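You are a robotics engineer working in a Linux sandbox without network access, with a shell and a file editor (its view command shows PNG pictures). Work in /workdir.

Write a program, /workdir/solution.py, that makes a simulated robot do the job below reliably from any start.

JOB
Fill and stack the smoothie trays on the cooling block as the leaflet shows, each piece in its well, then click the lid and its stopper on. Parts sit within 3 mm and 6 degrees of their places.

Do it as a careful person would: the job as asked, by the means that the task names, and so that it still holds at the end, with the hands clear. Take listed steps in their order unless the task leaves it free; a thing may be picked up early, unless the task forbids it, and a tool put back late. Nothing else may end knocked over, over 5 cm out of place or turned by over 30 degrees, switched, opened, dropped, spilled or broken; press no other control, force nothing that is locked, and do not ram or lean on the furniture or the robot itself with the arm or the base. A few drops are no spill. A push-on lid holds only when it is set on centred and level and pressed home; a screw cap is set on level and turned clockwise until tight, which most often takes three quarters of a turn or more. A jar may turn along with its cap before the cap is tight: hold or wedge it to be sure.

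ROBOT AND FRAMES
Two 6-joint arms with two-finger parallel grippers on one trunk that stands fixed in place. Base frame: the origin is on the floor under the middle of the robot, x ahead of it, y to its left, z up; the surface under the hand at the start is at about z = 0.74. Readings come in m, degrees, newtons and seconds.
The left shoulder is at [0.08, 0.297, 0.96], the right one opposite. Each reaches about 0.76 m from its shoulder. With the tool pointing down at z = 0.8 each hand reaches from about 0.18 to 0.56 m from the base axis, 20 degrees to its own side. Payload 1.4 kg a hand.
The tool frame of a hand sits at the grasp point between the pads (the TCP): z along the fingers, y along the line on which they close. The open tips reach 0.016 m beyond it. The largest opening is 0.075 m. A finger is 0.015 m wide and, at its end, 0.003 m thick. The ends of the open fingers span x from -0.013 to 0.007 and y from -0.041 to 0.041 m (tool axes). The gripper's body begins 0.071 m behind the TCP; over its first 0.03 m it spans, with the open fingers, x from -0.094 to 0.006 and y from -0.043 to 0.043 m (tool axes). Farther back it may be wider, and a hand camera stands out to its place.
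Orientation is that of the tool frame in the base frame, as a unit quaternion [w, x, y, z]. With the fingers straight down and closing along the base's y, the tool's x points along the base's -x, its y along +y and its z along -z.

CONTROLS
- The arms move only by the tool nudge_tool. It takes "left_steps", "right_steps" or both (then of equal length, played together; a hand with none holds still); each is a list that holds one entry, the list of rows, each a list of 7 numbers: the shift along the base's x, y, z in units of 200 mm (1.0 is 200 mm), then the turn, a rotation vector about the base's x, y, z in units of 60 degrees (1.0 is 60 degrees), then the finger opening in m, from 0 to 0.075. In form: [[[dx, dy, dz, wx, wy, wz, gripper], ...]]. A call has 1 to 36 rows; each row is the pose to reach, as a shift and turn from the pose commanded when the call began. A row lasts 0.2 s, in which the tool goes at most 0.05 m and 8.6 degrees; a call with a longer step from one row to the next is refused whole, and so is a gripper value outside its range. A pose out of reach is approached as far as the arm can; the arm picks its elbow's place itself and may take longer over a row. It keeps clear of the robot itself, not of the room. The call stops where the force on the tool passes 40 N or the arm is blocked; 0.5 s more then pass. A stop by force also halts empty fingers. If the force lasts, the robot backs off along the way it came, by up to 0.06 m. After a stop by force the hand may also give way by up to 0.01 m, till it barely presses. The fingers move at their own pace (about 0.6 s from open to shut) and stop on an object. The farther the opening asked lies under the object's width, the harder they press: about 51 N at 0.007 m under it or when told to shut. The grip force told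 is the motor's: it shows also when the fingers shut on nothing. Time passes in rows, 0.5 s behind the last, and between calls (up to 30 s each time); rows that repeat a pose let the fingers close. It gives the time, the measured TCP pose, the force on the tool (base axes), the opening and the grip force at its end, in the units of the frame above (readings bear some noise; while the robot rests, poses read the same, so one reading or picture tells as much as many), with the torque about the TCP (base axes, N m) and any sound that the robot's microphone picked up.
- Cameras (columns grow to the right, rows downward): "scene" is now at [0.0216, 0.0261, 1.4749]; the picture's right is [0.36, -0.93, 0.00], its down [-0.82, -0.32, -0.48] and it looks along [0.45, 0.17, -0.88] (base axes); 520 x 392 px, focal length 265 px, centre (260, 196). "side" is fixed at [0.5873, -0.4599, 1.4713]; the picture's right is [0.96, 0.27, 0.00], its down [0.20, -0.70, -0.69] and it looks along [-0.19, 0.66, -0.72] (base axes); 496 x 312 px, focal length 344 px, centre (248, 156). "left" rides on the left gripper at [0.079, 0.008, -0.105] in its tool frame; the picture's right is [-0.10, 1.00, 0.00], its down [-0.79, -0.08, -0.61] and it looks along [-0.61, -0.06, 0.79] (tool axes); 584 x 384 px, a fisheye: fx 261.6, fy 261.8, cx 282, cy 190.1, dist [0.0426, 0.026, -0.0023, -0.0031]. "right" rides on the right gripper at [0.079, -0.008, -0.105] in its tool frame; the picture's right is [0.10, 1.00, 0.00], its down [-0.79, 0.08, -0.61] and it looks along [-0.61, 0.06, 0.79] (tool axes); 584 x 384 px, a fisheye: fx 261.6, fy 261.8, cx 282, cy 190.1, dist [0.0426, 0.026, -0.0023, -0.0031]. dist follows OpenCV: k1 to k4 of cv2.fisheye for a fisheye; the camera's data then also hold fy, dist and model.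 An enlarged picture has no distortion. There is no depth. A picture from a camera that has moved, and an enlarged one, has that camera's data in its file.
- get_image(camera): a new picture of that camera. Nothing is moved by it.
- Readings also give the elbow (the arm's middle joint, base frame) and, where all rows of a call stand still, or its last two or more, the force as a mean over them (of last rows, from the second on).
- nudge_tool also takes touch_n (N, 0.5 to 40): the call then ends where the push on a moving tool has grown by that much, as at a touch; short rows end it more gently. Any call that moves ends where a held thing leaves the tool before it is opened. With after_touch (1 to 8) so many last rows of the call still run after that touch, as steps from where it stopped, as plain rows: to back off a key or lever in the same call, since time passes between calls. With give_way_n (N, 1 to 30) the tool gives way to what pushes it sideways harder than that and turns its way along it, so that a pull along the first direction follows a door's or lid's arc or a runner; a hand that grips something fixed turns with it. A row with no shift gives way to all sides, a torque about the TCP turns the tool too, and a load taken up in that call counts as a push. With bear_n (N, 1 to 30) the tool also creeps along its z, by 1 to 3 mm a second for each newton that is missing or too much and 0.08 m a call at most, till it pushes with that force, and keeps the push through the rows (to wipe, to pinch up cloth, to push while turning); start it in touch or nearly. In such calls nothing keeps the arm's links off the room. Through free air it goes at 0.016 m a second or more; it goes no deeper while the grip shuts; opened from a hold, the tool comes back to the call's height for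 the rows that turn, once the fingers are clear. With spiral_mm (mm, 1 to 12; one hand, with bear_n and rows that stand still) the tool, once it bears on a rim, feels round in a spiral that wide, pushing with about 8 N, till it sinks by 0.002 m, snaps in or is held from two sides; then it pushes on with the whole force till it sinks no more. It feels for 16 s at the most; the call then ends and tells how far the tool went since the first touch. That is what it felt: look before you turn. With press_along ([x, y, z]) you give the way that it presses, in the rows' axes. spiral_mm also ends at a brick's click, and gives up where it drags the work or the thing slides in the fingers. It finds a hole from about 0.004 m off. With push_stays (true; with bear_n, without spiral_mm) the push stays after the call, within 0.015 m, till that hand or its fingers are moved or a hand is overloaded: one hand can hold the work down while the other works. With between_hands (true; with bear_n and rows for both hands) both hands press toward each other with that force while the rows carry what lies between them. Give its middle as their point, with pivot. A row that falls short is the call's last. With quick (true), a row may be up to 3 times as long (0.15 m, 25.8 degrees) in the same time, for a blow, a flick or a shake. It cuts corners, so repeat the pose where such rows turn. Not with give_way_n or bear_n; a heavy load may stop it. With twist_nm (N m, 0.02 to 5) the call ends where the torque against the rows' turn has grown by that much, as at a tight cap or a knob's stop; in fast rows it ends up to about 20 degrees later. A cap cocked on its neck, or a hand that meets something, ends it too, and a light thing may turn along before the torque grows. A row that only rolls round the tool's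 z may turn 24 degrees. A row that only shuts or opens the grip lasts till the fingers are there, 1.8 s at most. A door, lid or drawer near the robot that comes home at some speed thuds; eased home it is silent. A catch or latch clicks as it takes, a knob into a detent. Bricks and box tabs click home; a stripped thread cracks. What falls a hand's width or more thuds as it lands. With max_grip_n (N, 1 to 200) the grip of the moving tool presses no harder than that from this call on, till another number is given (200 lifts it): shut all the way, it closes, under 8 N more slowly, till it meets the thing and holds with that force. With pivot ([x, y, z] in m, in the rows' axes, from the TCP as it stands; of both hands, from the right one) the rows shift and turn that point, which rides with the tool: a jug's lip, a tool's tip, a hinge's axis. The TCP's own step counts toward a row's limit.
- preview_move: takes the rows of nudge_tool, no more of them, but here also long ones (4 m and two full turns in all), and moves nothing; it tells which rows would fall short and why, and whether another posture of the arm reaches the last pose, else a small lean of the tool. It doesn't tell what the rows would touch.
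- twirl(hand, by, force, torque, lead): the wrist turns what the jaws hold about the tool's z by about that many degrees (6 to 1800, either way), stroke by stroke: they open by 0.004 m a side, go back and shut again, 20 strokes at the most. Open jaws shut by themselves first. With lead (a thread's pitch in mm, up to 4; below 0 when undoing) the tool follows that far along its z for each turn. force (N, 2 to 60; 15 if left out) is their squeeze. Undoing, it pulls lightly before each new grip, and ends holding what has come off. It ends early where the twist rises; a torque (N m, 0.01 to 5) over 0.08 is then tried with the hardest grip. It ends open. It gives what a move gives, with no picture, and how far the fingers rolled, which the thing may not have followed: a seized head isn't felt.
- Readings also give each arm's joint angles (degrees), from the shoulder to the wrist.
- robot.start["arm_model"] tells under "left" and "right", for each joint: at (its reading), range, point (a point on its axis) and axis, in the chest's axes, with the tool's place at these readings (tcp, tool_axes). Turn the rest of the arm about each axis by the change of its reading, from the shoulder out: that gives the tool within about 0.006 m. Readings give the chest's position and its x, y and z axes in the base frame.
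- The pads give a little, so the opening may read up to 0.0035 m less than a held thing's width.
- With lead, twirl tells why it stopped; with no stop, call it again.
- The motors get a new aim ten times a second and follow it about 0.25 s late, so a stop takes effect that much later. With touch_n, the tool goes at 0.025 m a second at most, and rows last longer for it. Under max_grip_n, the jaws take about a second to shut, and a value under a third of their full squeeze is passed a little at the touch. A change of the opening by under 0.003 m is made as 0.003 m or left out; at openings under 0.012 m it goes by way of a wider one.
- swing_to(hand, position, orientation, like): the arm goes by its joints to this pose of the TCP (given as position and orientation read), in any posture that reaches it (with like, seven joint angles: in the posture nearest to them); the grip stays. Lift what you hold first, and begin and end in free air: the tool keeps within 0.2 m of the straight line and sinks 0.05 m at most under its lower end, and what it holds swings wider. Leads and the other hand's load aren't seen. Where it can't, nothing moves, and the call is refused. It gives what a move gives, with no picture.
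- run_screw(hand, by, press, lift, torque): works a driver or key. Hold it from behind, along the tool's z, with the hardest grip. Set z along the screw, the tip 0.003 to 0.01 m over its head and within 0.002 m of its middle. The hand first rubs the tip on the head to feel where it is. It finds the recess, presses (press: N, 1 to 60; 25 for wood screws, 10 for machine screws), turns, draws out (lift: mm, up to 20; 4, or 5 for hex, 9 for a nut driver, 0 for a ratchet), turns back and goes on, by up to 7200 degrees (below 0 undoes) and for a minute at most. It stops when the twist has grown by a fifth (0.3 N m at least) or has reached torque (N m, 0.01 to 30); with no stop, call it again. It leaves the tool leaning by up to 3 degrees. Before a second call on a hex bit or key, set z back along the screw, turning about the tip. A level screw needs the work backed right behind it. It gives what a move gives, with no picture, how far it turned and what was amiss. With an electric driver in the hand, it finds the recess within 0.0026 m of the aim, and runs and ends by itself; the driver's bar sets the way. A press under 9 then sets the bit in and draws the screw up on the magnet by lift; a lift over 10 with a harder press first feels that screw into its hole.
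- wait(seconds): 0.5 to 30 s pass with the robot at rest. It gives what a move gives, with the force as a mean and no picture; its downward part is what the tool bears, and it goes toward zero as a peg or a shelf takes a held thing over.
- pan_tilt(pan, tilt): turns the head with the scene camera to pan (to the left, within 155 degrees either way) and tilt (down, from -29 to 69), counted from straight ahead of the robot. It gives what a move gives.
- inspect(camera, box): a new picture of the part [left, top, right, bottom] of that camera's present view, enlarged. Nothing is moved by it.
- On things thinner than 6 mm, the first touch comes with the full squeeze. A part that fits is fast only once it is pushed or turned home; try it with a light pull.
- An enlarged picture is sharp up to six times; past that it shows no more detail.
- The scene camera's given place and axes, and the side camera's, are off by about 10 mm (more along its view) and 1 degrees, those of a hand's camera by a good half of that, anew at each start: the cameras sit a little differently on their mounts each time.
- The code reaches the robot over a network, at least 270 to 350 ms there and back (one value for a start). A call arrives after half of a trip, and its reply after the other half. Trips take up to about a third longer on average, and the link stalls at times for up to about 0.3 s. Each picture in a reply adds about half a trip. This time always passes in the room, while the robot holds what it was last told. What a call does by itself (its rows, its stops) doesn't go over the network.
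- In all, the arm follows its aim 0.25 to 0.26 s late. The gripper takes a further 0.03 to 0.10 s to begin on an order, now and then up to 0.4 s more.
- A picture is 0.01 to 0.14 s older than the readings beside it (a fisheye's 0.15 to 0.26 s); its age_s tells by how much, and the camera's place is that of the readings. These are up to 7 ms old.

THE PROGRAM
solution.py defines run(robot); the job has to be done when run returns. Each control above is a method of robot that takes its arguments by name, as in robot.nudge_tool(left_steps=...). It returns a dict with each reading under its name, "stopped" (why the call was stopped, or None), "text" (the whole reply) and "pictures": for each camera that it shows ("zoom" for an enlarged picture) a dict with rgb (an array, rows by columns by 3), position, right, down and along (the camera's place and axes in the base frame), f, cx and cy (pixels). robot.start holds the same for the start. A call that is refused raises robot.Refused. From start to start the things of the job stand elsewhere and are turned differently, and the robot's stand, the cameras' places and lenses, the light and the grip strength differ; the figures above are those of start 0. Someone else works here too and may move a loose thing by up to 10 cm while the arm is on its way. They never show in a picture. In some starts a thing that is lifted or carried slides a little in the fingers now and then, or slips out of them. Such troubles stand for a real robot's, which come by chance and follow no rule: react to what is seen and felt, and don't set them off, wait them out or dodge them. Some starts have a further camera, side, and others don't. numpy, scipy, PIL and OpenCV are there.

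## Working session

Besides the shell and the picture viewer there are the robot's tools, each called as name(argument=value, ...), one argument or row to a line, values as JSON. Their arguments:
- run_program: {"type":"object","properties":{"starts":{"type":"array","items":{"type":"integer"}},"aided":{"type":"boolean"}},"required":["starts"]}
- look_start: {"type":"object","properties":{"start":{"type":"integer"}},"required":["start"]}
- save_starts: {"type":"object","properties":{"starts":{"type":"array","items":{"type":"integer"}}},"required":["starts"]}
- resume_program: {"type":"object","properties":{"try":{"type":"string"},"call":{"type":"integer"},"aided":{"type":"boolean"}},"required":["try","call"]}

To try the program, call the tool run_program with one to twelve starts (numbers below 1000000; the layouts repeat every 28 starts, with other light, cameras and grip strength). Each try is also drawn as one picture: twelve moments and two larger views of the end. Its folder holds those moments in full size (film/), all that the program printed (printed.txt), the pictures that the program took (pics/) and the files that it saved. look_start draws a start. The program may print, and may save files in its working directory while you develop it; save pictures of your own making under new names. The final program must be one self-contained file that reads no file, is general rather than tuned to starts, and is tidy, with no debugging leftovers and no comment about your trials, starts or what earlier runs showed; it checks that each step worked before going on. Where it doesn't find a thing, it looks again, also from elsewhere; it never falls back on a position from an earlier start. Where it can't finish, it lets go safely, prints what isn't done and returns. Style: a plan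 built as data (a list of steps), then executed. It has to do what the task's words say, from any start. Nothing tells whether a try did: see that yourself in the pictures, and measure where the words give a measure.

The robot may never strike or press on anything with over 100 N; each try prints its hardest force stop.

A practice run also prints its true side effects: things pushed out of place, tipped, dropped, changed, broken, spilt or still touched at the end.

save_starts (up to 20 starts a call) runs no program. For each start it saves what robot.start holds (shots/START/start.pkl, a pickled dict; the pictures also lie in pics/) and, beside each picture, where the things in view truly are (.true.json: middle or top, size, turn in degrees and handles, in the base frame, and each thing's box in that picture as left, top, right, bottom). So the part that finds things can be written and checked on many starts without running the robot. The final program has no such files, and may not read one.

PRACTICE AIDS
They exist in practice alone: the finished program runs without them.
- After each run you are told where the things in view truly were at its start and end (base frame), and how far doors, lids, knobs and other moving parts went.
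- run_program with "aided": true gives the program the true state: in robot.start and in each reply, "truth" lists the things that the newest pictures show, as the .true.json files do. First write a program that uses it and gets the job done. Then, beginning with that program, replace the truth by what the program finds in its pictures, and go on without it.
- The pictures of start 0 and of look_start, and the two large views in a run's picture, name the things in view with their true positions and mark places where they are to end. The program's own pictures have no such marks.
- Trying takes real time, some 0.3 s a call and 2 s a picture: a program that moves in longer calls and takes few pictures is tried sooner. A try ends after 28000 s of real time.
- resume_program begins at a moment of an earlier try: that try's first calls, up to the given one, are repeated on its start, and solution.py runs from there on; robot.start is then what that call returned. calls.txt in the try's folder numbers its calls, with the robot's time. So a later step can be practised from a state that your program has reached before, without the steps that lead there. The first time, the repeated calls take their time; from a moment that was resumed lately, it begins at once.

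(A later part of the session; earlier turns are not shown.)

```bash
cd /workdir; cat src/h_skills.py | head -420
```

```text
# ---------------------------------------------------------------- handling

HOVER = 0.04
SEEKING = np.vstack([0 * X, 0 * X, around(0, 0.0015)[[0, 6, 3, 9]], 0 * X, around(0, 0.0028)[[0, 6, 2, 8, 4, 10]]])
TIPPING, INSET = 0.006, 0.004
CORNERS = np.array(list(product((1, -1), (1, -1), [0])))
PLAY = {**dict.fromkeys(PIECES, np.array([0.0015, 0.0007, 0.0006, 4 * DEG, 6 * DEG, 6 * DEG])),
        "stopper": np.array([0.003, 0.0007, 0.003, 3 * DEG, 14 * DEG, 6 * DEG]),
        **dict.fromkeys((*TRAYS, "lid"), freedom(0.006, 4, 4))}
SIGHTING_ERROR = np.diag(freedom(0.0008, 0.2, 0.2) ** 2)


class Worker:
    """The two arms and the head, and what they can do together."""

    def __init__(self, robot):
        self.robot = robot
        self.arms = [Arm(robot, side) for side in ARM_BASES]
        self.room = Room(robot)
        self.ready, self.held, self.step = False, None, None
        self.tried, self.misses, self.clicked = [], 0, set()

    def get_ready(self):
        for arm in self.arms:
            arm.anchor()
            arm.glide(np.linspace(arm.motors, arm.PARKED[arm.side], 20), 0.042)
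            arm.find_mount()
        self.room.survey_flats()
        self.room.level_camera()
        self.survey()
        for arm in self.arms:
            self.calibrate(arm)
            self.park(arm)
        self.ready = True

    def survey(self):
        """Clear the head's view and look over the table, or with a full hand only at the stack."""
        if self.held:
            self.stand_by()
            self.room.follow_stack()
        else:
            for arm in self.arms:
                self.park(arm)
            self.room.survey_flats()
            self.room.survey_small()

    def travel(self, arm, goal, terrain, load=(), clearance=0.018, **options):
        """Go to some joint angles: straight up, over all that is in the way, and straight down."""
        points = np.vstack([hand_points(arm.gap), hand_points(max(arm.opening, arm.gap)), *load])
        line = np.linspace(arm.motors, goal, int(np.abs(goal - arm.motors).max() / DEG) + 2)
        lift = np.zeros(len(line))
        for _ in range(3):
            lift += (terrain.lift_needed(arm.calibration.tool(raised(line, lift)), points) + clearance).clip(0)
            lift = np.minimum(np.maximum.accumulate(lift), np.maximum.accumulate(lift[::-1])[::-1])
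        lift = ndimage.uniform_filter1d(ndimage.maximum_filter1d(lift, 17), 15, mode="nearest")
        path = [raised(line[0], np.linspace(0, lift[0], 8)), raised(line, lift), raised(goal, np.linspace(lift[-1], 0, 8))]
        arm.glide(np.vstack(path), np.r_[[0.018] * 8, [0.04] * len(line), [0.018] * 8], **options)

    def hover(self, arm, pose, load=()):
        """Go to just over a tool pose, and anchor the arm there for the fine moves that follow."""
        self.travel(arm, raised(arm.calibration.joints(pose), HOVER), Terrain(self.room), load)
        if joint_margin(arm.motors) > 0:
            with suppress(self.robot.Refused):
                arm.anchor()

    def park(self, arm):
        if np.abs(arm.motors - arm.PARKED[arm.side]).max() > 15 * DEG:
            self.travel(arm, arm.PARKED[arm.side], Terrain(self.room), hold=1)

    def vantage(self, arm, place, roll):
        """Joint angles from which the hand camera sees a place well, with the wrist rolled about so."""
        offset = place - ARM_BASES[arm.side]
        azimuth, distance = np.arctan2(offset[1], offset[0]), norm(offset[:2])
        lean, back, rolls = np.array(list(product(np.arange(0, 55, 5) * DEG, np.arange(0, 0.35, 0.02), (roll, roll / 2)))).T
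        poses = level(place, azimuth) @ frame(np.outer(-back, X) + 0.095 * Z) @ turn(Y, np.pi - lean) @ turn(Z, rolls)
        joints = arm.calibration.joints(poses)
        seen = (inv(poses @ arm.calibration.mount) @ [*place, 1])[:, :3]
        off_axis = np.arccos(unit(seen) @ unit(np.array([0, -0.25, 1])))
        return joints[np.argmin(5 * norm(seen, axis=1) + 2 * off_axis ** 2 + 0.3 * lean + 0.3 * np.abs(rolls - roll)
                                + 100 * (joint_margin(joints) < 2 * DEG))]

    def calibrate(self, arm):
        """Learn an arm's errors by looking from several sides at parts that the head has measured."""
        tour = {"left": [("pink tray", 20), ("yellow tray", 70), ("green tray", -70), ("lid", -40), ("lid", 60)],
                "right": [("lid", -70), ("lid", 0), ("lid", 70)]}[arm.side]
        terrain, cast_known = Terrain(self.room), False
        for kind, roll in tour:
            for thing in self.room.all(kind):
                self.travel(arm, self.vantage(arm, thing.place, roll * DEG), terrain, clearance=0.05)
                view = arm.look(around(thing.place, 0.14))
                if not cast_known:
                    view.cast = arm.camera.cast = cast_like(view, self.room.overview)
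                    cast_known = True
                found = Fit(thing.pose, 0, None)
                for shift in (0 * X, *around(0, 0.025)[::2]):
                    if found.support < 0.55:
                        again = fit([view], SHAPES[kind], moved(thing.pose, shift), freedom(0.02, 5, 5), 0.025)
                        found = max(found, again, key=support_of)
                if found.support > 0.4:
                    arm.calibration.learn(arm.links, inv(view.pose) @ found.pose, thing.pose, SIGHTING_ERROR + 9 * found.covariance)

    def stand_by(self):
        """Take the held thing to the side of the stack."""
        grasp, arm = self.held, self.held.arm
        aside = self.room.top.place - ARM_BASES[arm.side]
        joints = np.array([0, 33, 85, 62, 0, 0]) * DEG
        joints[AZIMUTH] = np.arctan2(aside[1], aside[0]) + (42 if arm.side == "left" else -42) * DEG
        joints[ROLL] = arm.motors[ROLL]
        terrain, points = Terrain(self.room), np.vstack([hand_points(arm.gap), grasp.load])
        lift = terrain.lift_needed(arm.calibration.tool(joints), points) + 0.025
        self.travel(arm, raised(joints, max(lift, 0)), terrain, [grasp.load])

    def sight(self, arm, thing, other_views=()):
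        """A resting thing's pose as the arm's own camera sees it."""
        shape = SHAPES[thing.kind]
        view = arm.look(around(thing.place, shape.radius + 0.024))
        if thing.kind in SMALL:
            place = self.room.spotted(view, thing)
            if place is None:
                raise Setback(f"the {thing.kind} is no longer where it was")
            thing.pose = frame(place, thing.pose[:3, :3])
            found = resting_pose([view, *other_views], thing, self.room.floors(place))
        else:
            found = fit([view], shape, thing.pose, freedom(0.004, 0.7, 1), 0.008)
        if found.support < (0.22 if thing is self.room.top else 0.35):
            raise Setback(f"the {thing.kind} does not look as it did")
        return self.room.top_up(found.pose) if thing.kind in PIECES else found.pose

    def check_hold(self):
        """Measure with the hand camera how the held thing lies in the fingers. Returns the view."""
        grasp, arm, kind = self.held, self.held.arm, self.held.thing.kind
        place, top = transform(arm.tool, grasp.point), self.room.top
        view = arm.look(around(place, SHAPES[kind].radius + 0.015))
        if kind in PIECES:
            walls = [transform(top.pose, solid) for solid in BODIES[top.kind] if solid[:, 2].max() == 0]
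            view.hidden |= view.cover([wall + 0.0015 * Z for wall in walls if view.scale(wall.mean(0)) > view.scale(place)])
        eye, view.pose = view.pose, inv(arm.tool) @ view.pose
        found = fit([view], SHAPES[kind], inv(grasp.hold), PLAY[kind], 0.006 if kind in SMALL else 0.012)
        if found.support < 0.3:
            grasp.direct = False
            raise Setback(f"the {kind} is not in the hand as it should be")
        grasp.hold, view.pose = inv(found.pose), eye
        return view

    def watch_hold(self):
        """Measure with the head where the held tray or lid is, which also takes up what the arm is off by."""
        self.check_hold()
        grasp, thing = self.held, self.held.thing
        expected = grasp.arm.tool @ inv(grasp.hold)
        view = self.room.look(around(expected[:3, 3] - 0.015 * Z, 0.125))
        found = fit([view], SHAPES[thing.kind], expected, freedom(0.003, 1, 1.5, 0.002), 0.008)
        if found.support > 0.25:
            grasp.hold = inv(found.pose) @ grasp.arm.tool
        return view, grasp.arm.tool @ inv(grasp.hold)

    def terrain_around(self, thing):
        return Terrain(self.room, thing if thing.kind in SMALL else None)

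    def choose(self, things, seat):
        """The handiest grasp on any of some things."""
        grasps = []
        for thing in sorted(things, key=lambda thing: norm(thing.place - self.room.top.place)):
            terrain, tries = self.terrain_around(thing), sum(norm(pose[:3, 3] - thing.place) < 0.03 for pose in self.tried)
            for arm in self.arms:
                grasps.append(best_grasp(arm, terrain, thing, seat, self.tried))
                grasps[-1].cost += 2 * tries
                if grasps[-1].cost < 2.5:
                    return grasps[-1]
        best = min(grasps, key=lambda grasp: grasp.cost)
        if np.isinf(best.cost):
            raise Setback(f"no {best.thing.kind} is within reach")
        return best

    def choose_roughly(self, things, seat):
        """A first grasp on things seen from afar, which may lie higher than they seem to."""
        for _ in range(3):
            with suppress(Setback):
                return self.choose(things, seat)
            for thing in things:
                thing.pose = moved(thing.pose, 0.006 * unit(self.room.eye[:3, 3] - thing.place))
        return self.choose(things, seat)

    def approach(self, grasp, seat):
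        """Hover over a thing and look at it again from close by, till the grasp planned from there holds good."""
        thing, failed = grasp.thing, self.tried
        head_views = [self.room.look(around(thing.place, 0.03))] if thing.kind in SMALL else []
        head_views = [view for view in head_views if self.room.spotted(view, thing) is not None]
        for attempt in range(4):
            arm, planned, grasp.arm.opening = grasp.arm, grasp, grasp.opening
            self.tried = [*failed, planned.pose]
            self.hover(arm, planned.pose)
            thing.pose = self.sight(arm, thing, head_views)
            grasp = best_grasp(arm, self.terrain_around(thing), thing, seat, failed, planned.pose, 1 + 2 * attempt)
            shift, spin = difference(grasp.pose, planned.pose)
            if grasp.cost > planned.cost + 10:
                grasp = self.choose([thing], seat)
            elif norm(shift) < 0.012 and norm(spin) < (20 + 5 * attempt) * DEG:
                return grasp
            if grasp.arm is not arm:
                self.park(arm)
        raise Setback(f"no steady grasp was found for the {thing.kind}")

    def pick(self, grasp, seat):
        grasp = self.approach(grasp, seat)
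        arm, thing, grip = grasp.arm, grasp.thing, GRIPS[grasp.thing.kind]
        if abs(arm.gap - grasp.opening) > 0.0007:
            arm.open(grasp.opening - 0.008)
        arm.opening = grasp.opening
        arm.poise(grasp.pose, grip.point, 0.019)
        arm.settle(moved(grasp.pose, 0.017 * Z), grip.point, 0.0025, rounds=3)
        if arm.settle(grasp.pose, grip.point, 0.001, rounds=3) > 0.004:
            arm.rise(0.02)
            raise Setback(f"the fingers did not get round the {thing.kind}")
        arm.settle(grasp.pose, grip.point, 0.001, rounds=2)
        arm.shut(grip.force)
        if thing.kind == "stopper" and arm.gap > 0.017:
            grasp.width, grasp.direct = FLANGE_WIDTH, False
        if abs(arm.gap + 0.0015 - grasp.width) > (0.0022 if thing.kind in TRAYS else 0.005) or arm.grip_force <= SOFT:
            arm.open(grasp.opening)
            arm.rise(0.02)
            raise Setback(f"the fingers did not close on the {thing.kind}")
        grasp.hold = grasp.hold @ frame((transform(inv(grasp.pose) @ arm.tool, grip.point) - grip.point) * [1, 0, 1])
        self.held, arm.clicked = grasp, False
        self.room.things.remove(thing)
        arm.rise(0.02)
        self.check_hold()

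    def carry(self, goals, costs=0):
        """Take the held thing to just over the handiest of some goal poses, and return that one."""
        grasp, arm = self.held, self.held.arm
        costs = costs + pose_costs(arm, Terrain(self.room), goals @ grasp.hold, grasp.opening)
        if np.isinf(costs.min()):
            grasp.direct = False
            raise Setback(f"the {grasp.thing.kind} can't be put down as it is held")
        goal = goals[costs.argmin()]
        self.hover(arm, goal @ grasp.hold, [grasp.load])
        return goal

    def lower(self, goal, height, tolerance, rounds=5, foot=(0, 0, 0)):
        """Creep until the held thing, or a given point of it, is at a height over its goal. Returns the miss."""
        grasp = self.held
        radius = max(SHAPES[grasp.thing.kind].radius, 0.02)
        return grasp.arm.settle(moved(goal @ grasp.hold, height * Z), transform(inv(grasp.hold), foot), tolerance, rounds, radius)

    def release(self):
        grasp, self.held = self.held, None
        self.room.things.append(Thing(grasp.thing.kind, grasp.arm.tool @ inv(grasp.hold)))
        grasp.arm.open(grasp.opening)
        grasp.arm.rise(0.018)

    def set_down(self):
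        """Put the held part where the left arm can take it well."""
        grasp, thing = self.held, self.held.thing
        goal = self.carry(*relay_poses(grasp, self.room))
        self.room.relays.append((goal[:3, 3], np.cross(goal[:3, :3] @ np.cross(thing.pose[2, :3], Z), Z)))
        with suppress(Setback):
            self.check_hold()
        grasp.arm.poise(goal @ grasp.hold, grasp.point, 0.012)
        self.lower(goal, 0.002 * (thing.kind != "stopper"), 0.0015, rounds=3)
        self.release()

    def put_back(self):
        """Let go of the held thing where it was taken."""
        grasp, arm = self.held, self.held.arm
        self.hover(arm, grasp.pose, [grasp.load])
        arm.poise(grasp.pose, TIPS, 0.005)
        self.release()

    def aim(self, seat):
        """A seat's pose as the holding hand's camera sees it."""
        top, arm = self.room.top, self.held.arm
        seen = inv(arm.calibration.camera(arm.links)) @ self.sight(arm, top)
        arm.calibration.learn(arm.links, seen, top.pose, 2 * SIGHTING_ERROR)
        self.check_hold()
        return arm.calibration.camera(arm.links) @ seen @ inv(top.pose) @ seat

    def fill(self, seat):
        """Lay the held piece into its well, with the fingertips kept just clear of the well's ridge."""
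        grasp, arm, miss = self.held, self.held.arm, 0
        for height, tolerance, rounds in ((0.007, 0.002, 2), (0.0025, 0.0009, 4), (0.0025, 0.0009, 6)):
            goal = self.aim(seat)
            shift, spin = difference(goal @ grasp.hold, arm.tool)
            if norm(shift) > 0.02 or norm(spin) > 5 * DEG:
                arm.poise(goal @ grasp.hold, grasp.point, 0.013)
            ridge = WELL_RIDGE_Z - WELL_FLOOR_Z - drop_of(grasp.thing.kind, np.eye(4))
            clear = ridge + 0.0025 - transform(grasp.hold, np.vstack(finger_solids(arm.gap)))[:, 2].min()
            miss = self.lower(goal, max(height, clear) + 0.0012 * (miss > 1.5), tolerance, rounds) / tolerance
        self.release()

    def nest(self, seat):
        """Dip a corner of the held tray or lid into the rim below, draw it against that rim's walls and lay it level."""
        grasp, arm, kind, top = self.held, self.held.arm, self.held.thing.kind, self.room.top
        view, pose = self.watch_hold()
        view.hidden = view.cover([np.vstack(BODIES[kind])], pose)
        below = fit([view], SHAPES[top.kind], top.pose, freedom(0.003, 0.1, 1, 0.0003), 0.004)
        if below.support < 0.2 or norm(difference(below.pose, top.pose)[0]) > 0.005:
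            raise Setback(f"the {top.kind} is no longer where it was")
        corner = CORNERS[np.argsort(-CORNERS @ grasp.hold[:3, 3])[self.misses % 4]]
        self.misses += 1
        foot = corner * [*RIM_HALF - WALL, 0] - drop_of(kind, np.eye(4)) * Z
        tipped = seat @ frame(foot, rotation(np.cross(Z, corner * TIPPING / [*2 * RIM_HALF, 1]))) @ frame(-foot)
        outward = seat[:3, :3] @ corner
        arm.poise(tipped @ grasp.hold, transform(inv(grasp.hold), foot), 0.017)
        self.lower(moved(tipped, -INSET * outward), 0.010, 0.002, 3, foot)
        self.watch_hold()
        self.lower(moved(tipped, -INSET * outward), FOOT[kind] - 0.004, 0.001, 4, foot)
        self.lower(tipped, FOOT[kind] - 0.004, 0.001, 1, foot)
        arm.push(arm.motors, transform(inv(grasp.hold), foot), 1.6 * outward)
        shift = (transform(arm.tool @ inv(grasp.hold), foot) - transform(seat, foot)) * [1, 1, 0]
        target = moved(seat, shift) @ grasp.hold
        arm.push(arm.calibration.joints(target), TIPS, outward - 6 * Z)
        return target

    def stack(self, seat):
        arm = self.held.arm
        arm.push(arm.calibration.joints(self.nest(seat)), TIPS, 0 * Z)
        self.release()

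    def click_home(self, target):
        """Press the held part down, and let go of it once it has clicked."""
        grasp, kind = self.held, self.held.thing.kind
        grasp.arm.press(target, grasp.point)
        if not grasp.arm.clicked:
            grasp.arm.rise(0.015)
            raise Setback(f"the {kind} did not click")
        self.clicked.add(kind)
        self.release()

    def close(self, seat):
        self.click_home(self.nest(seat))

    def sight_hole(self, goal):
        """The mouth of the lid's hole, measured in the same close view as the held stopper."""
        view, grasp = self.check_hold(), self.held
        stopper = view.cover(BODIES["stopper"], grasp.arm.tool @ inv(grasp.hold))
        view.hidden |= ndimage.binary_dilation(stopper, iterations=6)
        return fit([view], KNOB, goal, freedom(0.002, 0.1, 0.01), 0.003).pose

    def plug(self, seat):
        """Put the held stopper's peg into the lid's hole, aiming a little differently after each miss, and press it home."""
        grasp, arm, goal, peg = self.held, self.held.arm, self.aim(seat), FOOT["stopper"]
        for _ in range(4):
            arm.poise(goal @ grasp.hold, grasp.point, peg + 0.010)
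            self.lower(goal, peg + 0.004, 0.0015, 3, -peg * Z)
            aside = SEEKING[self.misses % len(SEEKING)] - arm.drift(grasp.point, 0.002)
            self.misses += 1
            goal = self.sight_hole(goal)
            self.lower(moved(goal, aside), peg + 0.002, 0.0004, 8, -peg * Z)
            arm.dip()
            goal = self.sight_hole(goal)
            tip = transform(inv(goal) @ arm.tool @ inv(grasp.hold), -peg * Z)
            if tip[2] < -0.0022 or arm.clicked:
                return self.click_home(goal @ grasp.hold)
            arm.rise(0.012)
        raise Setback("the stopper missed its hole")

    def recover(self):
        """After a setback: get the arms in hand again, and open any fingers that have nothing left to hold."""
        grasp = self.held
        if grasp and grasp.arm.clicked:
            self.clicked.add(grasp.thing.kind)
            self.held = None
        elif grasp:
            grasp.arm.rest(hold=5)
            if grasp.arm.gap < max(0.3 * grasp.width, grasp.width - 0.008) or grasp.arm.grip_force < 0.35:
                self.held = None
        for arm in self.arms:
            if arm.shut_from and not self.held:
                arm.open(arm.shut_from)
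            arm.back_off()

    def leave(self):
        """Put back what is held and take the hands away."""
        for _ in range(3):
            with suppress(Setback, self.robot.Refused):
                self.recover()
                if self.held:
                    self.put_back()
        for arm in self.arms:
            with suppress(Setback, self.robot.Refused):
                self.park(arm)

    def is_done(self, step, was_done):
        room = self.room
        if step.action != "fill":
            return step.part in (room.stacked if step.action == "stack" else self.clicked)
        if step.onto != room.top.kind:
            return step.onto in room.stacked
        if any(room.on_stack(flat) for flat in room.all(*RISE) if flat is not room.top):
            return was_done
        return room.sits(step.part, seat_of(step, room.top.pose), 1.5 if was_done else 1.0)

    def search(self, kind):
        """Look for a missing part with the head turned other ways, then with the hand cameras behind the stack."""
        room, found = self.room, self.room.search(kind)
        for arm, way in product(self.arms, around(0, 0.13)[::3]) if kind in SMALL else ():
            if not found:
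                place = (room.top.place + way) * [1, 1, 0] + BOARD_Z * Z
                self.survey()
                self.travel(arm, raised(self.vantage(arm, place, 0), 0.13), Terrain(room))
                found = [thing for thing in room.find_small(arm.look(around(place, 0.15))) if thing.kind == kind and thing.support > SURE]
        room.things = distinct(found + room.things)
        return [thing for thing in found if thing in room.things]

    def fetch(self, plan, todo):
        """Pick up the part for the next step, but before that any piece that lies astray on the stack."""
        room, top = self.room, self.room.top
        seats = {step: seat_of(step, top.pose) for step in plan if step.onto == top.kind}
        taken = [seat[:3, 3] for step, seat in seats.items() if step not in todo]
        loose = [thing for thing in room.things if thing.kind not in PIECES or all(norm(thing.place - place) > 0.012 for place in taken)]
        strays = [thing for thing in loose if thing.kind in PIECES and room.on_stack(thing) and thing.support > SURE]
        if strays:
            things = strays[:1]
            self.step = min((step for step in seats if step in todo and step.part == things[0].kind),
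                            key=lambda step: norm(seats[step][:3, 3] - things[0].place), default=None)
        else:
            self.step, kind = todo[0], todo[0].part
            spare = [thing for thing in loose if thing.kind == kind][:sum(step.part == kind for step in todo)]
            things = [thing for thing in spare if thing.support > SURE] or self.search(kind) or [thing for thing in spare if thing in room.things]
```

```bash
cd /workdir; sed -n 420,440p src/h_skills.py; cat src/y_steps.py src/f_room.py
```

```text
            things = [thing for thing in spare if thing.support > SURE] or self.search(kind) or [thing for thing in spare if thing in room.things]
            if not things:
                raise Setback(f"no {kind} is in sight")
        self.pick(self.choose_roughly(things, seats.get(self.step)), seats.get(self.step))

    def attempt(self, plan, todo):
        """One try at getting on with the steps that are still to do."""
        if not self.held:
            self.fetch(plan, todo)
        self.held.tries += 1
        if self.held.direct and self.held.tries <= 3:
            seats = turned_copies(self.step.part, seat_of(self.step, self.room.top.pose))
            getattr(self, self.step.action)(self.carry(seats))
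        elif self.held.thing.kind in TRAYS:
            self.put_back()
        else:
            self.set_down()

# ---------------------------------------------------------------- the plan

# What the leaflet shows in each tray's wells, from the bottom tray up.
FILLINGS = {
    "yellow tray": {"long 1": "date", "long 2": "date", "middle": "banana", "round 1": "banana", "round 2": "banana"},
    "green tray": {"long 1": "nut", "long 2": "nut", "middle": "apricot", "round 1": "banana", "round 2": "banana"},
    "pink tray": {"long 1": "date", "long 2": "date", "middle": "banana", "round 1": "apricot", "round 2": "apricot"},
}


TRIES = 14


def make_plan():
    plan, below = [], "block"
    for tray, filling in FILLINGS.items():
        plan += [Step("stack", tray, below, None)] + [Step("fill", piece, tray, well) for well, piece in filling.items()]
        below = tray
    return plan + [Step("close", "lid", below, None), Step("plug", "stopper", "lid", None)]


def describe(step):
    return f"{step.part} in the {step.onto} ({step.well})" if step.well else f"{step.part} on the {step.onto}"


def carry_out(worker, plan):
    """Work through the plan, looking before every try at what is done. Returns the steps that are left."""
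    todo, tries = plan, Counter()
    while todo and tries[todo[0]] <= TRIES:
        try:
            worker.recover()
            if not worker.ready:
                worker.get_ready()
            worker.survey()
            if not worker.held:
                todo = [step for step in plan if not worker.is_done(step, step not in todo)]
            if todo and not tries[todo[0]]:
                worker.tried, worker.misses = [], 0
            if todo and tries[todo[0]] < TRIES:
                worker.attempt(plan, todo)
        except (Setback, worker.robot.Refused) as setback:
            print(f"{describe(todo[0])}: {setback}")
        tries.update(todo[:1])
    return todo


def run(robot):
    worker = Worker(robot)
    left = carry_out(worker, make_plan())
    worker.leave()
    print("Not done: " + "; ".join(map(describe, left)) if left else "All steps are done.")

# ---------------------------------------------------------------- finding things

SURE = 0.42


@dataclass(eq=False)
class Thing:
    """support: how well the pictures bear its pose out; 0 where the pose is only reckoned."""
    kind: str
    pose: np.ndarray
    support: float = 0.0

    @property
    def place(self):
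        return self.pose[:3, 3]


def small_things(view, kinds, z, table_edge, shown=1.0):
    """The patches in a view that have the colour and about the outline of a small part with its middle at height z."""
    height, width = view.hidden.shape
    pixels = np.stack(np.meshgrid(np.arange(width), np.arange(height)), -1)
    points, usable = view.on_plane(pixels, z), ~view.hidden & (view.on_plane(pixels, TABLE_Z)[..., 0] > table_edge)
    scale = view.scale(points[height // 2, width // 2])
    tone = chroma(cv2.GaussianBlur(view.rgb, (0, 0), min(0.0013 * scale, 2.5))) - view.cast
    rival = np.min([colour_distance(tone, colour) for colour in ("grey", "wood")], 0).clip(0, 1.7)
    found = []
    for kind in kinds:
        shape = SHAPES[kind]
        like = (colour_distance(tone, shape.colour) < rival) & usable
        density = cv2.GaussianBlur(like.astype(np.float32), (0, 0), 0.007 * scale)
        peaks = (density == ndimage.maximum_filter(density, int(0.025 * scale) | 1)) & (density > 0.4) & (density < 0.99)
        patch = points[like]
        for centre in points[peaks]:
            for _ in range(3):
                near = patch[norm(patch - centre, axis=1) < 1.2 * shape.radius + 0.003]
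                centre = near.mean(0) if len(near) else centre
            if len(near) < 10 or view.shows(view.project(around(centre, 0.012))).mean() < shown:
                continue
            along = np.linalg.eigh(np.cov(near[:, :2].T))[1][:, 1]
            pose = level(centre - Z * np.vstack(shape.solids)[:, 2].mean(), np.arctan2(along[1], along[0]))
            covered = view.cover(shape.solids, pose)
            nearby = (norm(patch - centre, axis=1) < shape.radius + 0.008).sum()
            overlap = (covered & like).sum() / (nearby + (covered & ~like).sum())
            if overlap > 0.25:
                found.append(Thing(kind, pose, overlap))
    return found


def distinct(things):
    kept = []
    for thing in sorted(things, key=support_of, reverse=True):
        if all(norm(thing.place - other.place) > 0.019 for other in kept):
            kept.append(thing)
    return kept


def drop_of(kind, poses):
    """How far a part's lowest point lies under its origin."""
    return -(poses[..., 2, :3] @ np.vstack(BODIES[kind]).T).min(-1)


def around(place, radius):
    return circle(radius, 0, count=12)[0] + place


def resting_pose(views, thing, floors):
    """Fit a small part, lying flat on one of the floors if the pictures allow that, else toppled or leaning."""
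    kind, shape = thing.kind, SHAPES[thing.kind]

    def best(places, turns, floors, loose, reach):
        starts = [frame(views[0].on_plane(views[0].project(place), floor + drop_of(kind, axes)), axes[:3, :3])
                  for place, axes, floor in product(places, turns, floors)]
        return max((fit(views, shape, start, loose, reach, slack=0.003) for start in starts), key=support_of)

    upright = turn(Z, yaw_of(thing.pose))
    flat = best([thing.place], [upright], floors, freedom(0.01, 0.3, 20, 0.002 if kind == "stopper" else 0.0007), 0.008)
    if flat.support > (0.66 if len(floors) == 1 else 0.72):
        return flat
    places = [thing.place, flat.pose[:3, 3]]
    sides = [upright @ turn(Z, yaw * DEG) @ turn(X, tilt * DEG)
             for yaw, tilt in product(range(0, 360, 24 if kind in ROUND else 180), TOPPLED_REST[kind])]
    toppled = best(places, sides, [np.mean(floors)], freedom(0.005, 3, 15, 0.001 + np.std(floors)), 0.006)
    slopes = upright @ frame(axes=rotation([0 * X, *around(0, 25 * DEG)[::3]]))
    leaning = best(places[1:], [*slopes, thing.pose, toppled.pose], [min(floors) + 0.002], freedom(0.005, 12, 20, 0.003), 0.005)
    doubts = [(flat, 0), (toppled, 0.045), (leaning, 0.16 if len(floors) == 1 else 0.07)]
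    return max(doubts, key=lambda entry: entry[0].support - entry[1])[0]


def holder_in(view, board):
    """The stopper's wooden ring, told from the wooden board by its dark hole."""
    cell = 0.001
    rgb, points = from_above(view, board[:3, 3], 0.17, BOARD_Z + 0.008, cell)
    radii = norm(np.mgrid[-13:14, -13:14], axis=0)
    ring = ((radii > 6.5) & (radii < 10.8)).astype(np.float32)
    match = np.pad(cv2.matchTemplate(rgb.mean(-1), ring, cv2.TM_CCOEFF_NORMED), 13)
    match *= cv2.blur(view.likeness(rgb, "wood"), (15, 15)) > 0.5
    best = np.unravel_index(match.argmax(), match.shape)
    return [Thing("holder", level(points[best] - 0.004 * Z), match[best])] if match[best] > 0.45 else []


def corner_heights(pose):
    return transform(pose, box((*-RIM_HALF, 0), (*RIM_HALF, 0)))[..., 2]


def nested(thing, base):
    """Whether a tray or the lid lies level in the rim of the part below it."""
    offset = inv(base.pose @ frame(RISE[thing.kind] * Z)) @ thing.pose
    return np.abs(corner_heights(offset)).max() < 0.0025 and norm(offset[:2, 3]) < 0.12


class Room:
    """What stands where on the table, as the head camera sees it."""

    def __init__(self, robot):
        self.robot, self.camera = robot, Camera(robot, "scene")
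        self.things, self.stacked = [], ["block"]
        self.board, self.table_edge, self.overview, self.stack_view = None, 0.0, None, None
        self.misalignment, self.relays = np.eye(4), []
        self.turn_head(*HEAD_POSES[0])

    def turn_head(self, pan, tilt):
        self.robot.pan_tilt(pan=pan, tilt=tilt)
        self.head = camera_pose(self.robot.get_image(camera="scene")["pictures"]["scene"])

    @property
    def eye(self):
        return self.head @ self.misalignment

    def look(self, points):
        return self.camera.look(self.eye, points)

    def without_leaflet(self, view):
        """Blank out the leaflet in a view, since its pictures look like the parts."""
        view.hidden = view.cover(LEAFLET[3:], frame(self.board[:3, 3]))
        return view

    def all(self, *kinds):
        return [thing for thing in self.things if thing.kind in kinds]

    def the(self, kind):
        if not self.all(kind):
            raise Setback(f"the {kind} is not in sight")
        return self.all(kind)[0]

    @property
    def top(self):
        return self.the(self.stacked[-1])

    def level_camera(self):
        """Correct the camera's height and tilt so that the rims lie level at their known heights."""
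        rims = self.all("block", *TRAYS)
        corners = transform(np.array([rim.pose for rim in rims]), box((*-RIM_HALF, 0), (*RIM_HALF, 0)))
        heights = np.array([[USUAL_TOP[rim.kind]] for rim in rims])

        def correction(values):
            return moved(self.eye, values[0] * Z, (*values[1:], 0)) @ inv(self.eye)

        def errors(values):
            return (transform(correction(values), corners)[..., 2] - heights).ravel() / 0.0005

        values = np.zeros(3)
        for loss in ("soft_l1", "cauchy"):
            values = least_squares(errors, values, loss=loss, x_scale=0.01).x
        self.misalignment = inv(self.head) @ correction(values) @ self.eye
        self.things, self.table_edge = [], 0.0

    def flat_guesses(self, kind, view):
        """Rough poses for the block, a tray or the lid, the likeliest first."""
        shape, stack_z = SHAPES[kind], USUAL_TOP["block"] + sum(RISE[part] for part in {kind, *self.stacked})
        guesses = [thing.pose for thing in self.all(kind)]
        if kind == "lid":
            guesses += [pose for top in self.all(self.stacked[-1]) for pose in lid_guesses(view, top.place, 0.22, stack_z)]
            guesses += [] if kind in self.stacked else lid_guesses(view, (0.45, 0.1), 0.5, USUAL_TOP[kind])
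        else:
            depth = BLOCK_HEIGHT if kind == "block" else TRAY_HEIGHT
            for z in {stack_z} if kind in self.stacked else {stack_z, USUAL_TOP[kind]}:
                guesses += [match_box(view, pixels, z, depth)[0] for pixels in blobs(view.mask(shape.colour))[:2]]

        def merit(found):
            return found.support * view.shows(view.project(samples(view, shape, found.pose)[0])).mean()

        rough = [fit([view], shape, guess, freedom(0.01, 1.5, 5, 0.006), 0.012) for guess in guesses]
        return [found.pose for found in sorted(rough, key=merit, reverse=True) if merit(found) > 0.1]

    def find_flat(self, kind, view):
        """Find the block, a tray or the lid in a view, and refine it in a closer one unless it stands as before."""
        shape, known = SHAPES[kind], self.all(kind)
        if known and known[0].support:
            again = fit([view], shape, known[0].pose, freedom(0.003, 0.1, 2, 0.0003), 0.004)
            shift, spin = difference(again.pose, known[0].pose)
            if again.support > 0.3 and norm(shift) + shape.radius * norm(spin) < 0.0015:
                return known
        for guess in self.flat_guesses(kind, view)[:2]:
            close = self.without_leaflet(self.look(around(guess[:3, 3], 0.125)))
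            found = fit([close], shape, guess, freedom(0.01, 3, 3, 0.015), 0.008)
            for spin in around(0, 14 * DEG)[::3] @ guess[:3, :3].T:
                if found.support < 0.55:
                    leaning = fit([close], shape, moved(guess, spin=spin), freedom(0.02, 10, 8), 0.02)
                    found = max(found, leaning, key=support_of)
            if found.support > 0.4:
                half_turn = any(found.pose[:3, 0] @ thing.pose[:3, 0] < 0 for thing in known)
                return [Thing(kind, found.pose @ turn(Z, np.pi * half_turn), found.support)]
        return []

    def find_board(self):
        """The pose of the board that holds the pieces, and the table's near edge."""
        rgb, points = from_above(self.overview, (0.5, 0.0), 0.45, BOARD_Z, 0.003)
        wood = ndimage.binary_closing(self.overview.likeness(rgb, "wood") > 0.5)
        patches = [patch for patch in blobs(wood) if len(patch) > 2000]
        if patches:
            patch = min(patches, key=lambda patch: patch[:, 1].mean())
            centre, sides, degrees = cv2.minAreaRect(points[patch[:, 1], patch[:, 0], :2].astype(np.float32))
            if self.board is None or norm(np.sort(sides)[::-1] - 2 * BOARD_HALF) < 0.012:
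                self.board = level((*centre, BOARD_Z), (degrees + 90 * (sides[0] < sides[1])) * DEG)
        if self.board is None:
            raise Setback("the board with the pieces is not in sight")
        if not self.table_edge:
            xs, (x, y) = points[0, :, 0], self.board[:2, 3]
            brightness = np.median(rgb[np.abs(points[:, 0, 1] - y) < 0.25].mean(-1), 0)
            dark = brightness < 0.6 * np.median(brightness[xs > x])
            self.table_edge = xs[dark & (xs < x - BOARD_HALF[0] - 0.02)].max(initial=PLATE_EDGE) + 0.004

    def floors(self, place):
        """The heights of the surfaces that a small part at this place may rest on."""
        heights = [TABLE_Z]
        slabs = [(self.board, BOARD_HALF, 0)] + [(thing.pose, RIM_HALF, FLOOR_Z[thing.kind]) for thing in self.all(*FLOOR_Z)]
        slabs += [(lid.pose, -0.015, KNOB_HEIGHT - 0.003) for lid in self.all("lid")]
        for pose, half, floor in slabs:
            local = transform(inv(pose), place)[:2]
            inside = (half - np.abs(local)).min()
            if inside > -0.035:
                heights = heights * int(inside < 0.015) + [transform(pose, (*local, floor))[2]]
        return heights

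    def top_up(self, pose):
        """Of a piece's two look-alike poses the one whose top faces up or, if it is toppled, the way that it fell."""
        fall = self.board[:3, :2] @ (transform(inv(self.board), pose[:3, 3])[:2] / BOARD_HALF) ** 5
        for place, way in self.relays:
            fall = way if norm(place - pose[:3, 3]) < 0.03 else fall
        return pose @ turn(X, np.pi * (pose[:3, 2] @ (fall if tilt_of(pose) > TOPPLED else Z) < 0))

    def find_small(self, view):
        """The small parts in a view, other than those on the stack."""
        top, hidden = self.top, view.hidden
        view.hidden = (hidden | view.cover(LEAFLET, frame(self.board[:3, 3]))
                       | view.cover([box((*-RIM_HALF - 0.002, TABLE_Z - top.place[2]), (*RIM_HALF + 0.002, 0))], top.pose))
        found, view.hidden = small_things(view, SMALL, BOARD_Z + 0.008, self.table_edge), hidden
        for thing in found:
            height = np.mean(self.floors(thing.place)).clip(0, BOARD_Z + LID_HEIGHT) + drop_of(thing.kind, thing.pose)
            thing.pose[:3, 3] = view.on_plane(view.project(thing.place), height)
        return found

    def spotted(self, view, thing):
        """Where a view shows a small part near its supposed place, if it does."""
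        middle = thing.place[2] + np.vstack(SHAPES[thing.kind].solids)[:, 2].mean()
        found = small_things(view, [thing.kind], middle, self.table_edge, 0.55)
        near = [other for other in found if norm(other.place - thing.place) < 0.021]
        return distinct(near)[0].place if near else None

    def find_on_stack(self):
        """Measure the top of the stack closely, and find the small parts that lie on it."""
        top = self.top
        view = self.stack_view = self.look(around(top.place - 0.01 * Z, 0.115))
        top.pose = fit([view], SHAPES[top.kind], top.pose, freedom(0.003, 1, 2), 0.004).pose
        view.hidden = ~view.cover([box((*-RIM_HALF + WALL, 0), (*RIM_HALF - WALL, 0))], top.pose)
        kinds = {"block": (), "lid": ("stopper",)}.get(top.kind, PIECES)
        return small_things(view, kinds, top.place[2] + FLOOR_Z[top.kind] + 0.009, self.table_edge)

    def on_stack(self, thing):
        local = transform(inv(self.top.pose), thing.place)
        return (np.abs(local[:2]) < RIM_HALF).all() and local[2] > WELL_FLOOR_Z

    def sits(self, kind, seat, leeway=1.0):
        """Whether a piece of this kind lies flat in its seat on top of the stack; in doubt a closer look decides."""
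        def fits(view):
            found = fit([view], SHAPES[kind], seat, freedom(0.004, 0.3, 10, 0.0003), 0.005)
            shift, spin = np.divide(difference(found.pose, seat), leeway)
            return found.support > 0.38 / leeway and norm(shift) < 0.0021 and (kind in ROUND or abs(spin[2]) < 8 * DEG)

        there = any(norm(thing.place - seat[:3, 3]) < 0.012 for thing in self.all(kind))
        return there and (fits(self.stack_view) or fits(self.look(around(seat[:3, 3], 0.03))))

    def follow_stack(self):
        """Find the top of the stack again, and move along with it what is known to lie on it."""
        top = self.top
        for found in self.find_flat(top.kind, self.look(around(top.place, 0.25))):
            motion = found.pose @ inv(top.pose)
            for thing in list(filter(self.on_stack, self.things)):
                thing.pose = motion @ thing.pose

    def survey_flats(self):
        """Find the trays, the lid and the top of the stack; the arms have to be out of the way."""
        view = self.overview = self.look(box((0.24, -0.4, TABLE_Z), (0.75, 0.84, BOARD_Z + TRAY_HEIGHT)))
        if self.board is None:
            tones = chroma(from_above(view, (0.55, 0.1), 0.3, TABLE_Z, 0.01)[0]).reshape(-1, 2)
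            view.cast = self.camera.cast = commonest_tone(tones, view.cast)
        self.find_board()
        self.without_leaflet(view)
        flats = [thing for kind in RISE if kind not in self.stacked for thing in self.find_flat(kind, view)]
        top = self.all(self.stacked[-1])
        over = [thing for thing, base in product(flats, top) if norm(thing.place - base.place) < 0.1]
        if over and nested(over[0], top[0]):
            self.stacked.append(over[0].kind)
            self.things = flats
        else:
            self.things = flats + (top if over else self.find_flat(self.stacked[-1], view) or top)

    def survey_small(self):
        """Find the pieces, the stopper and its holder: on the board, and wherever else one seems to lie."""
        found = [thing for thing in distinct(self.find_small(self.overview)) if thing.support > 0.35]
        views = [self.look(box((-0.13, -0.2, 0), (0.13, 0.2, 0)) + self.board[:3, 3] + ahead * X) for ahead in (-0.09, 0.11)]
        holders = [holder for view in views for holder in holder_in(view, self.board)]
        for place in [thing.place for thing in found] + [place for place, _ in self.relays[-1:]]:
            if not any(view.shows(view.project(around(place, 0.02))).all() for view in views):
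                views.append(self.look(around(place, 0.13)))
        for thing in found:
            thing.support *= 0.6
        found += holders + [thing for view in views for thing in self.find_small(view)] + self.find_on_stack()
        self.things += distinct([thing for thing in found if thing.support > 0.35])

    def search(self, kind):
        """Look for a part all over the table, patch by patch and with the head turned other ways."""
        best = []
        for pan, tilt in HEAD_POSES[::-1]:
            self.turn_head(pan, tilt)
            found = []
            for left, top in product((0, 150, 300), (30, 180)) if kind in SMALL else ():
                found += self.find_small(self.camera.enlarge(self.eye, (left, top, left + 220, top + 166)))
            if kind not in SMALL:
                found += self.find_flat(kind, self.without_leaflet(self.camera.enlarge(self.eye, (0, 0, 520, 392))))
            best = distinct([thing for thing in found if thing.kind == kind and thing.support > SURE])[:1] or best
        return best
```

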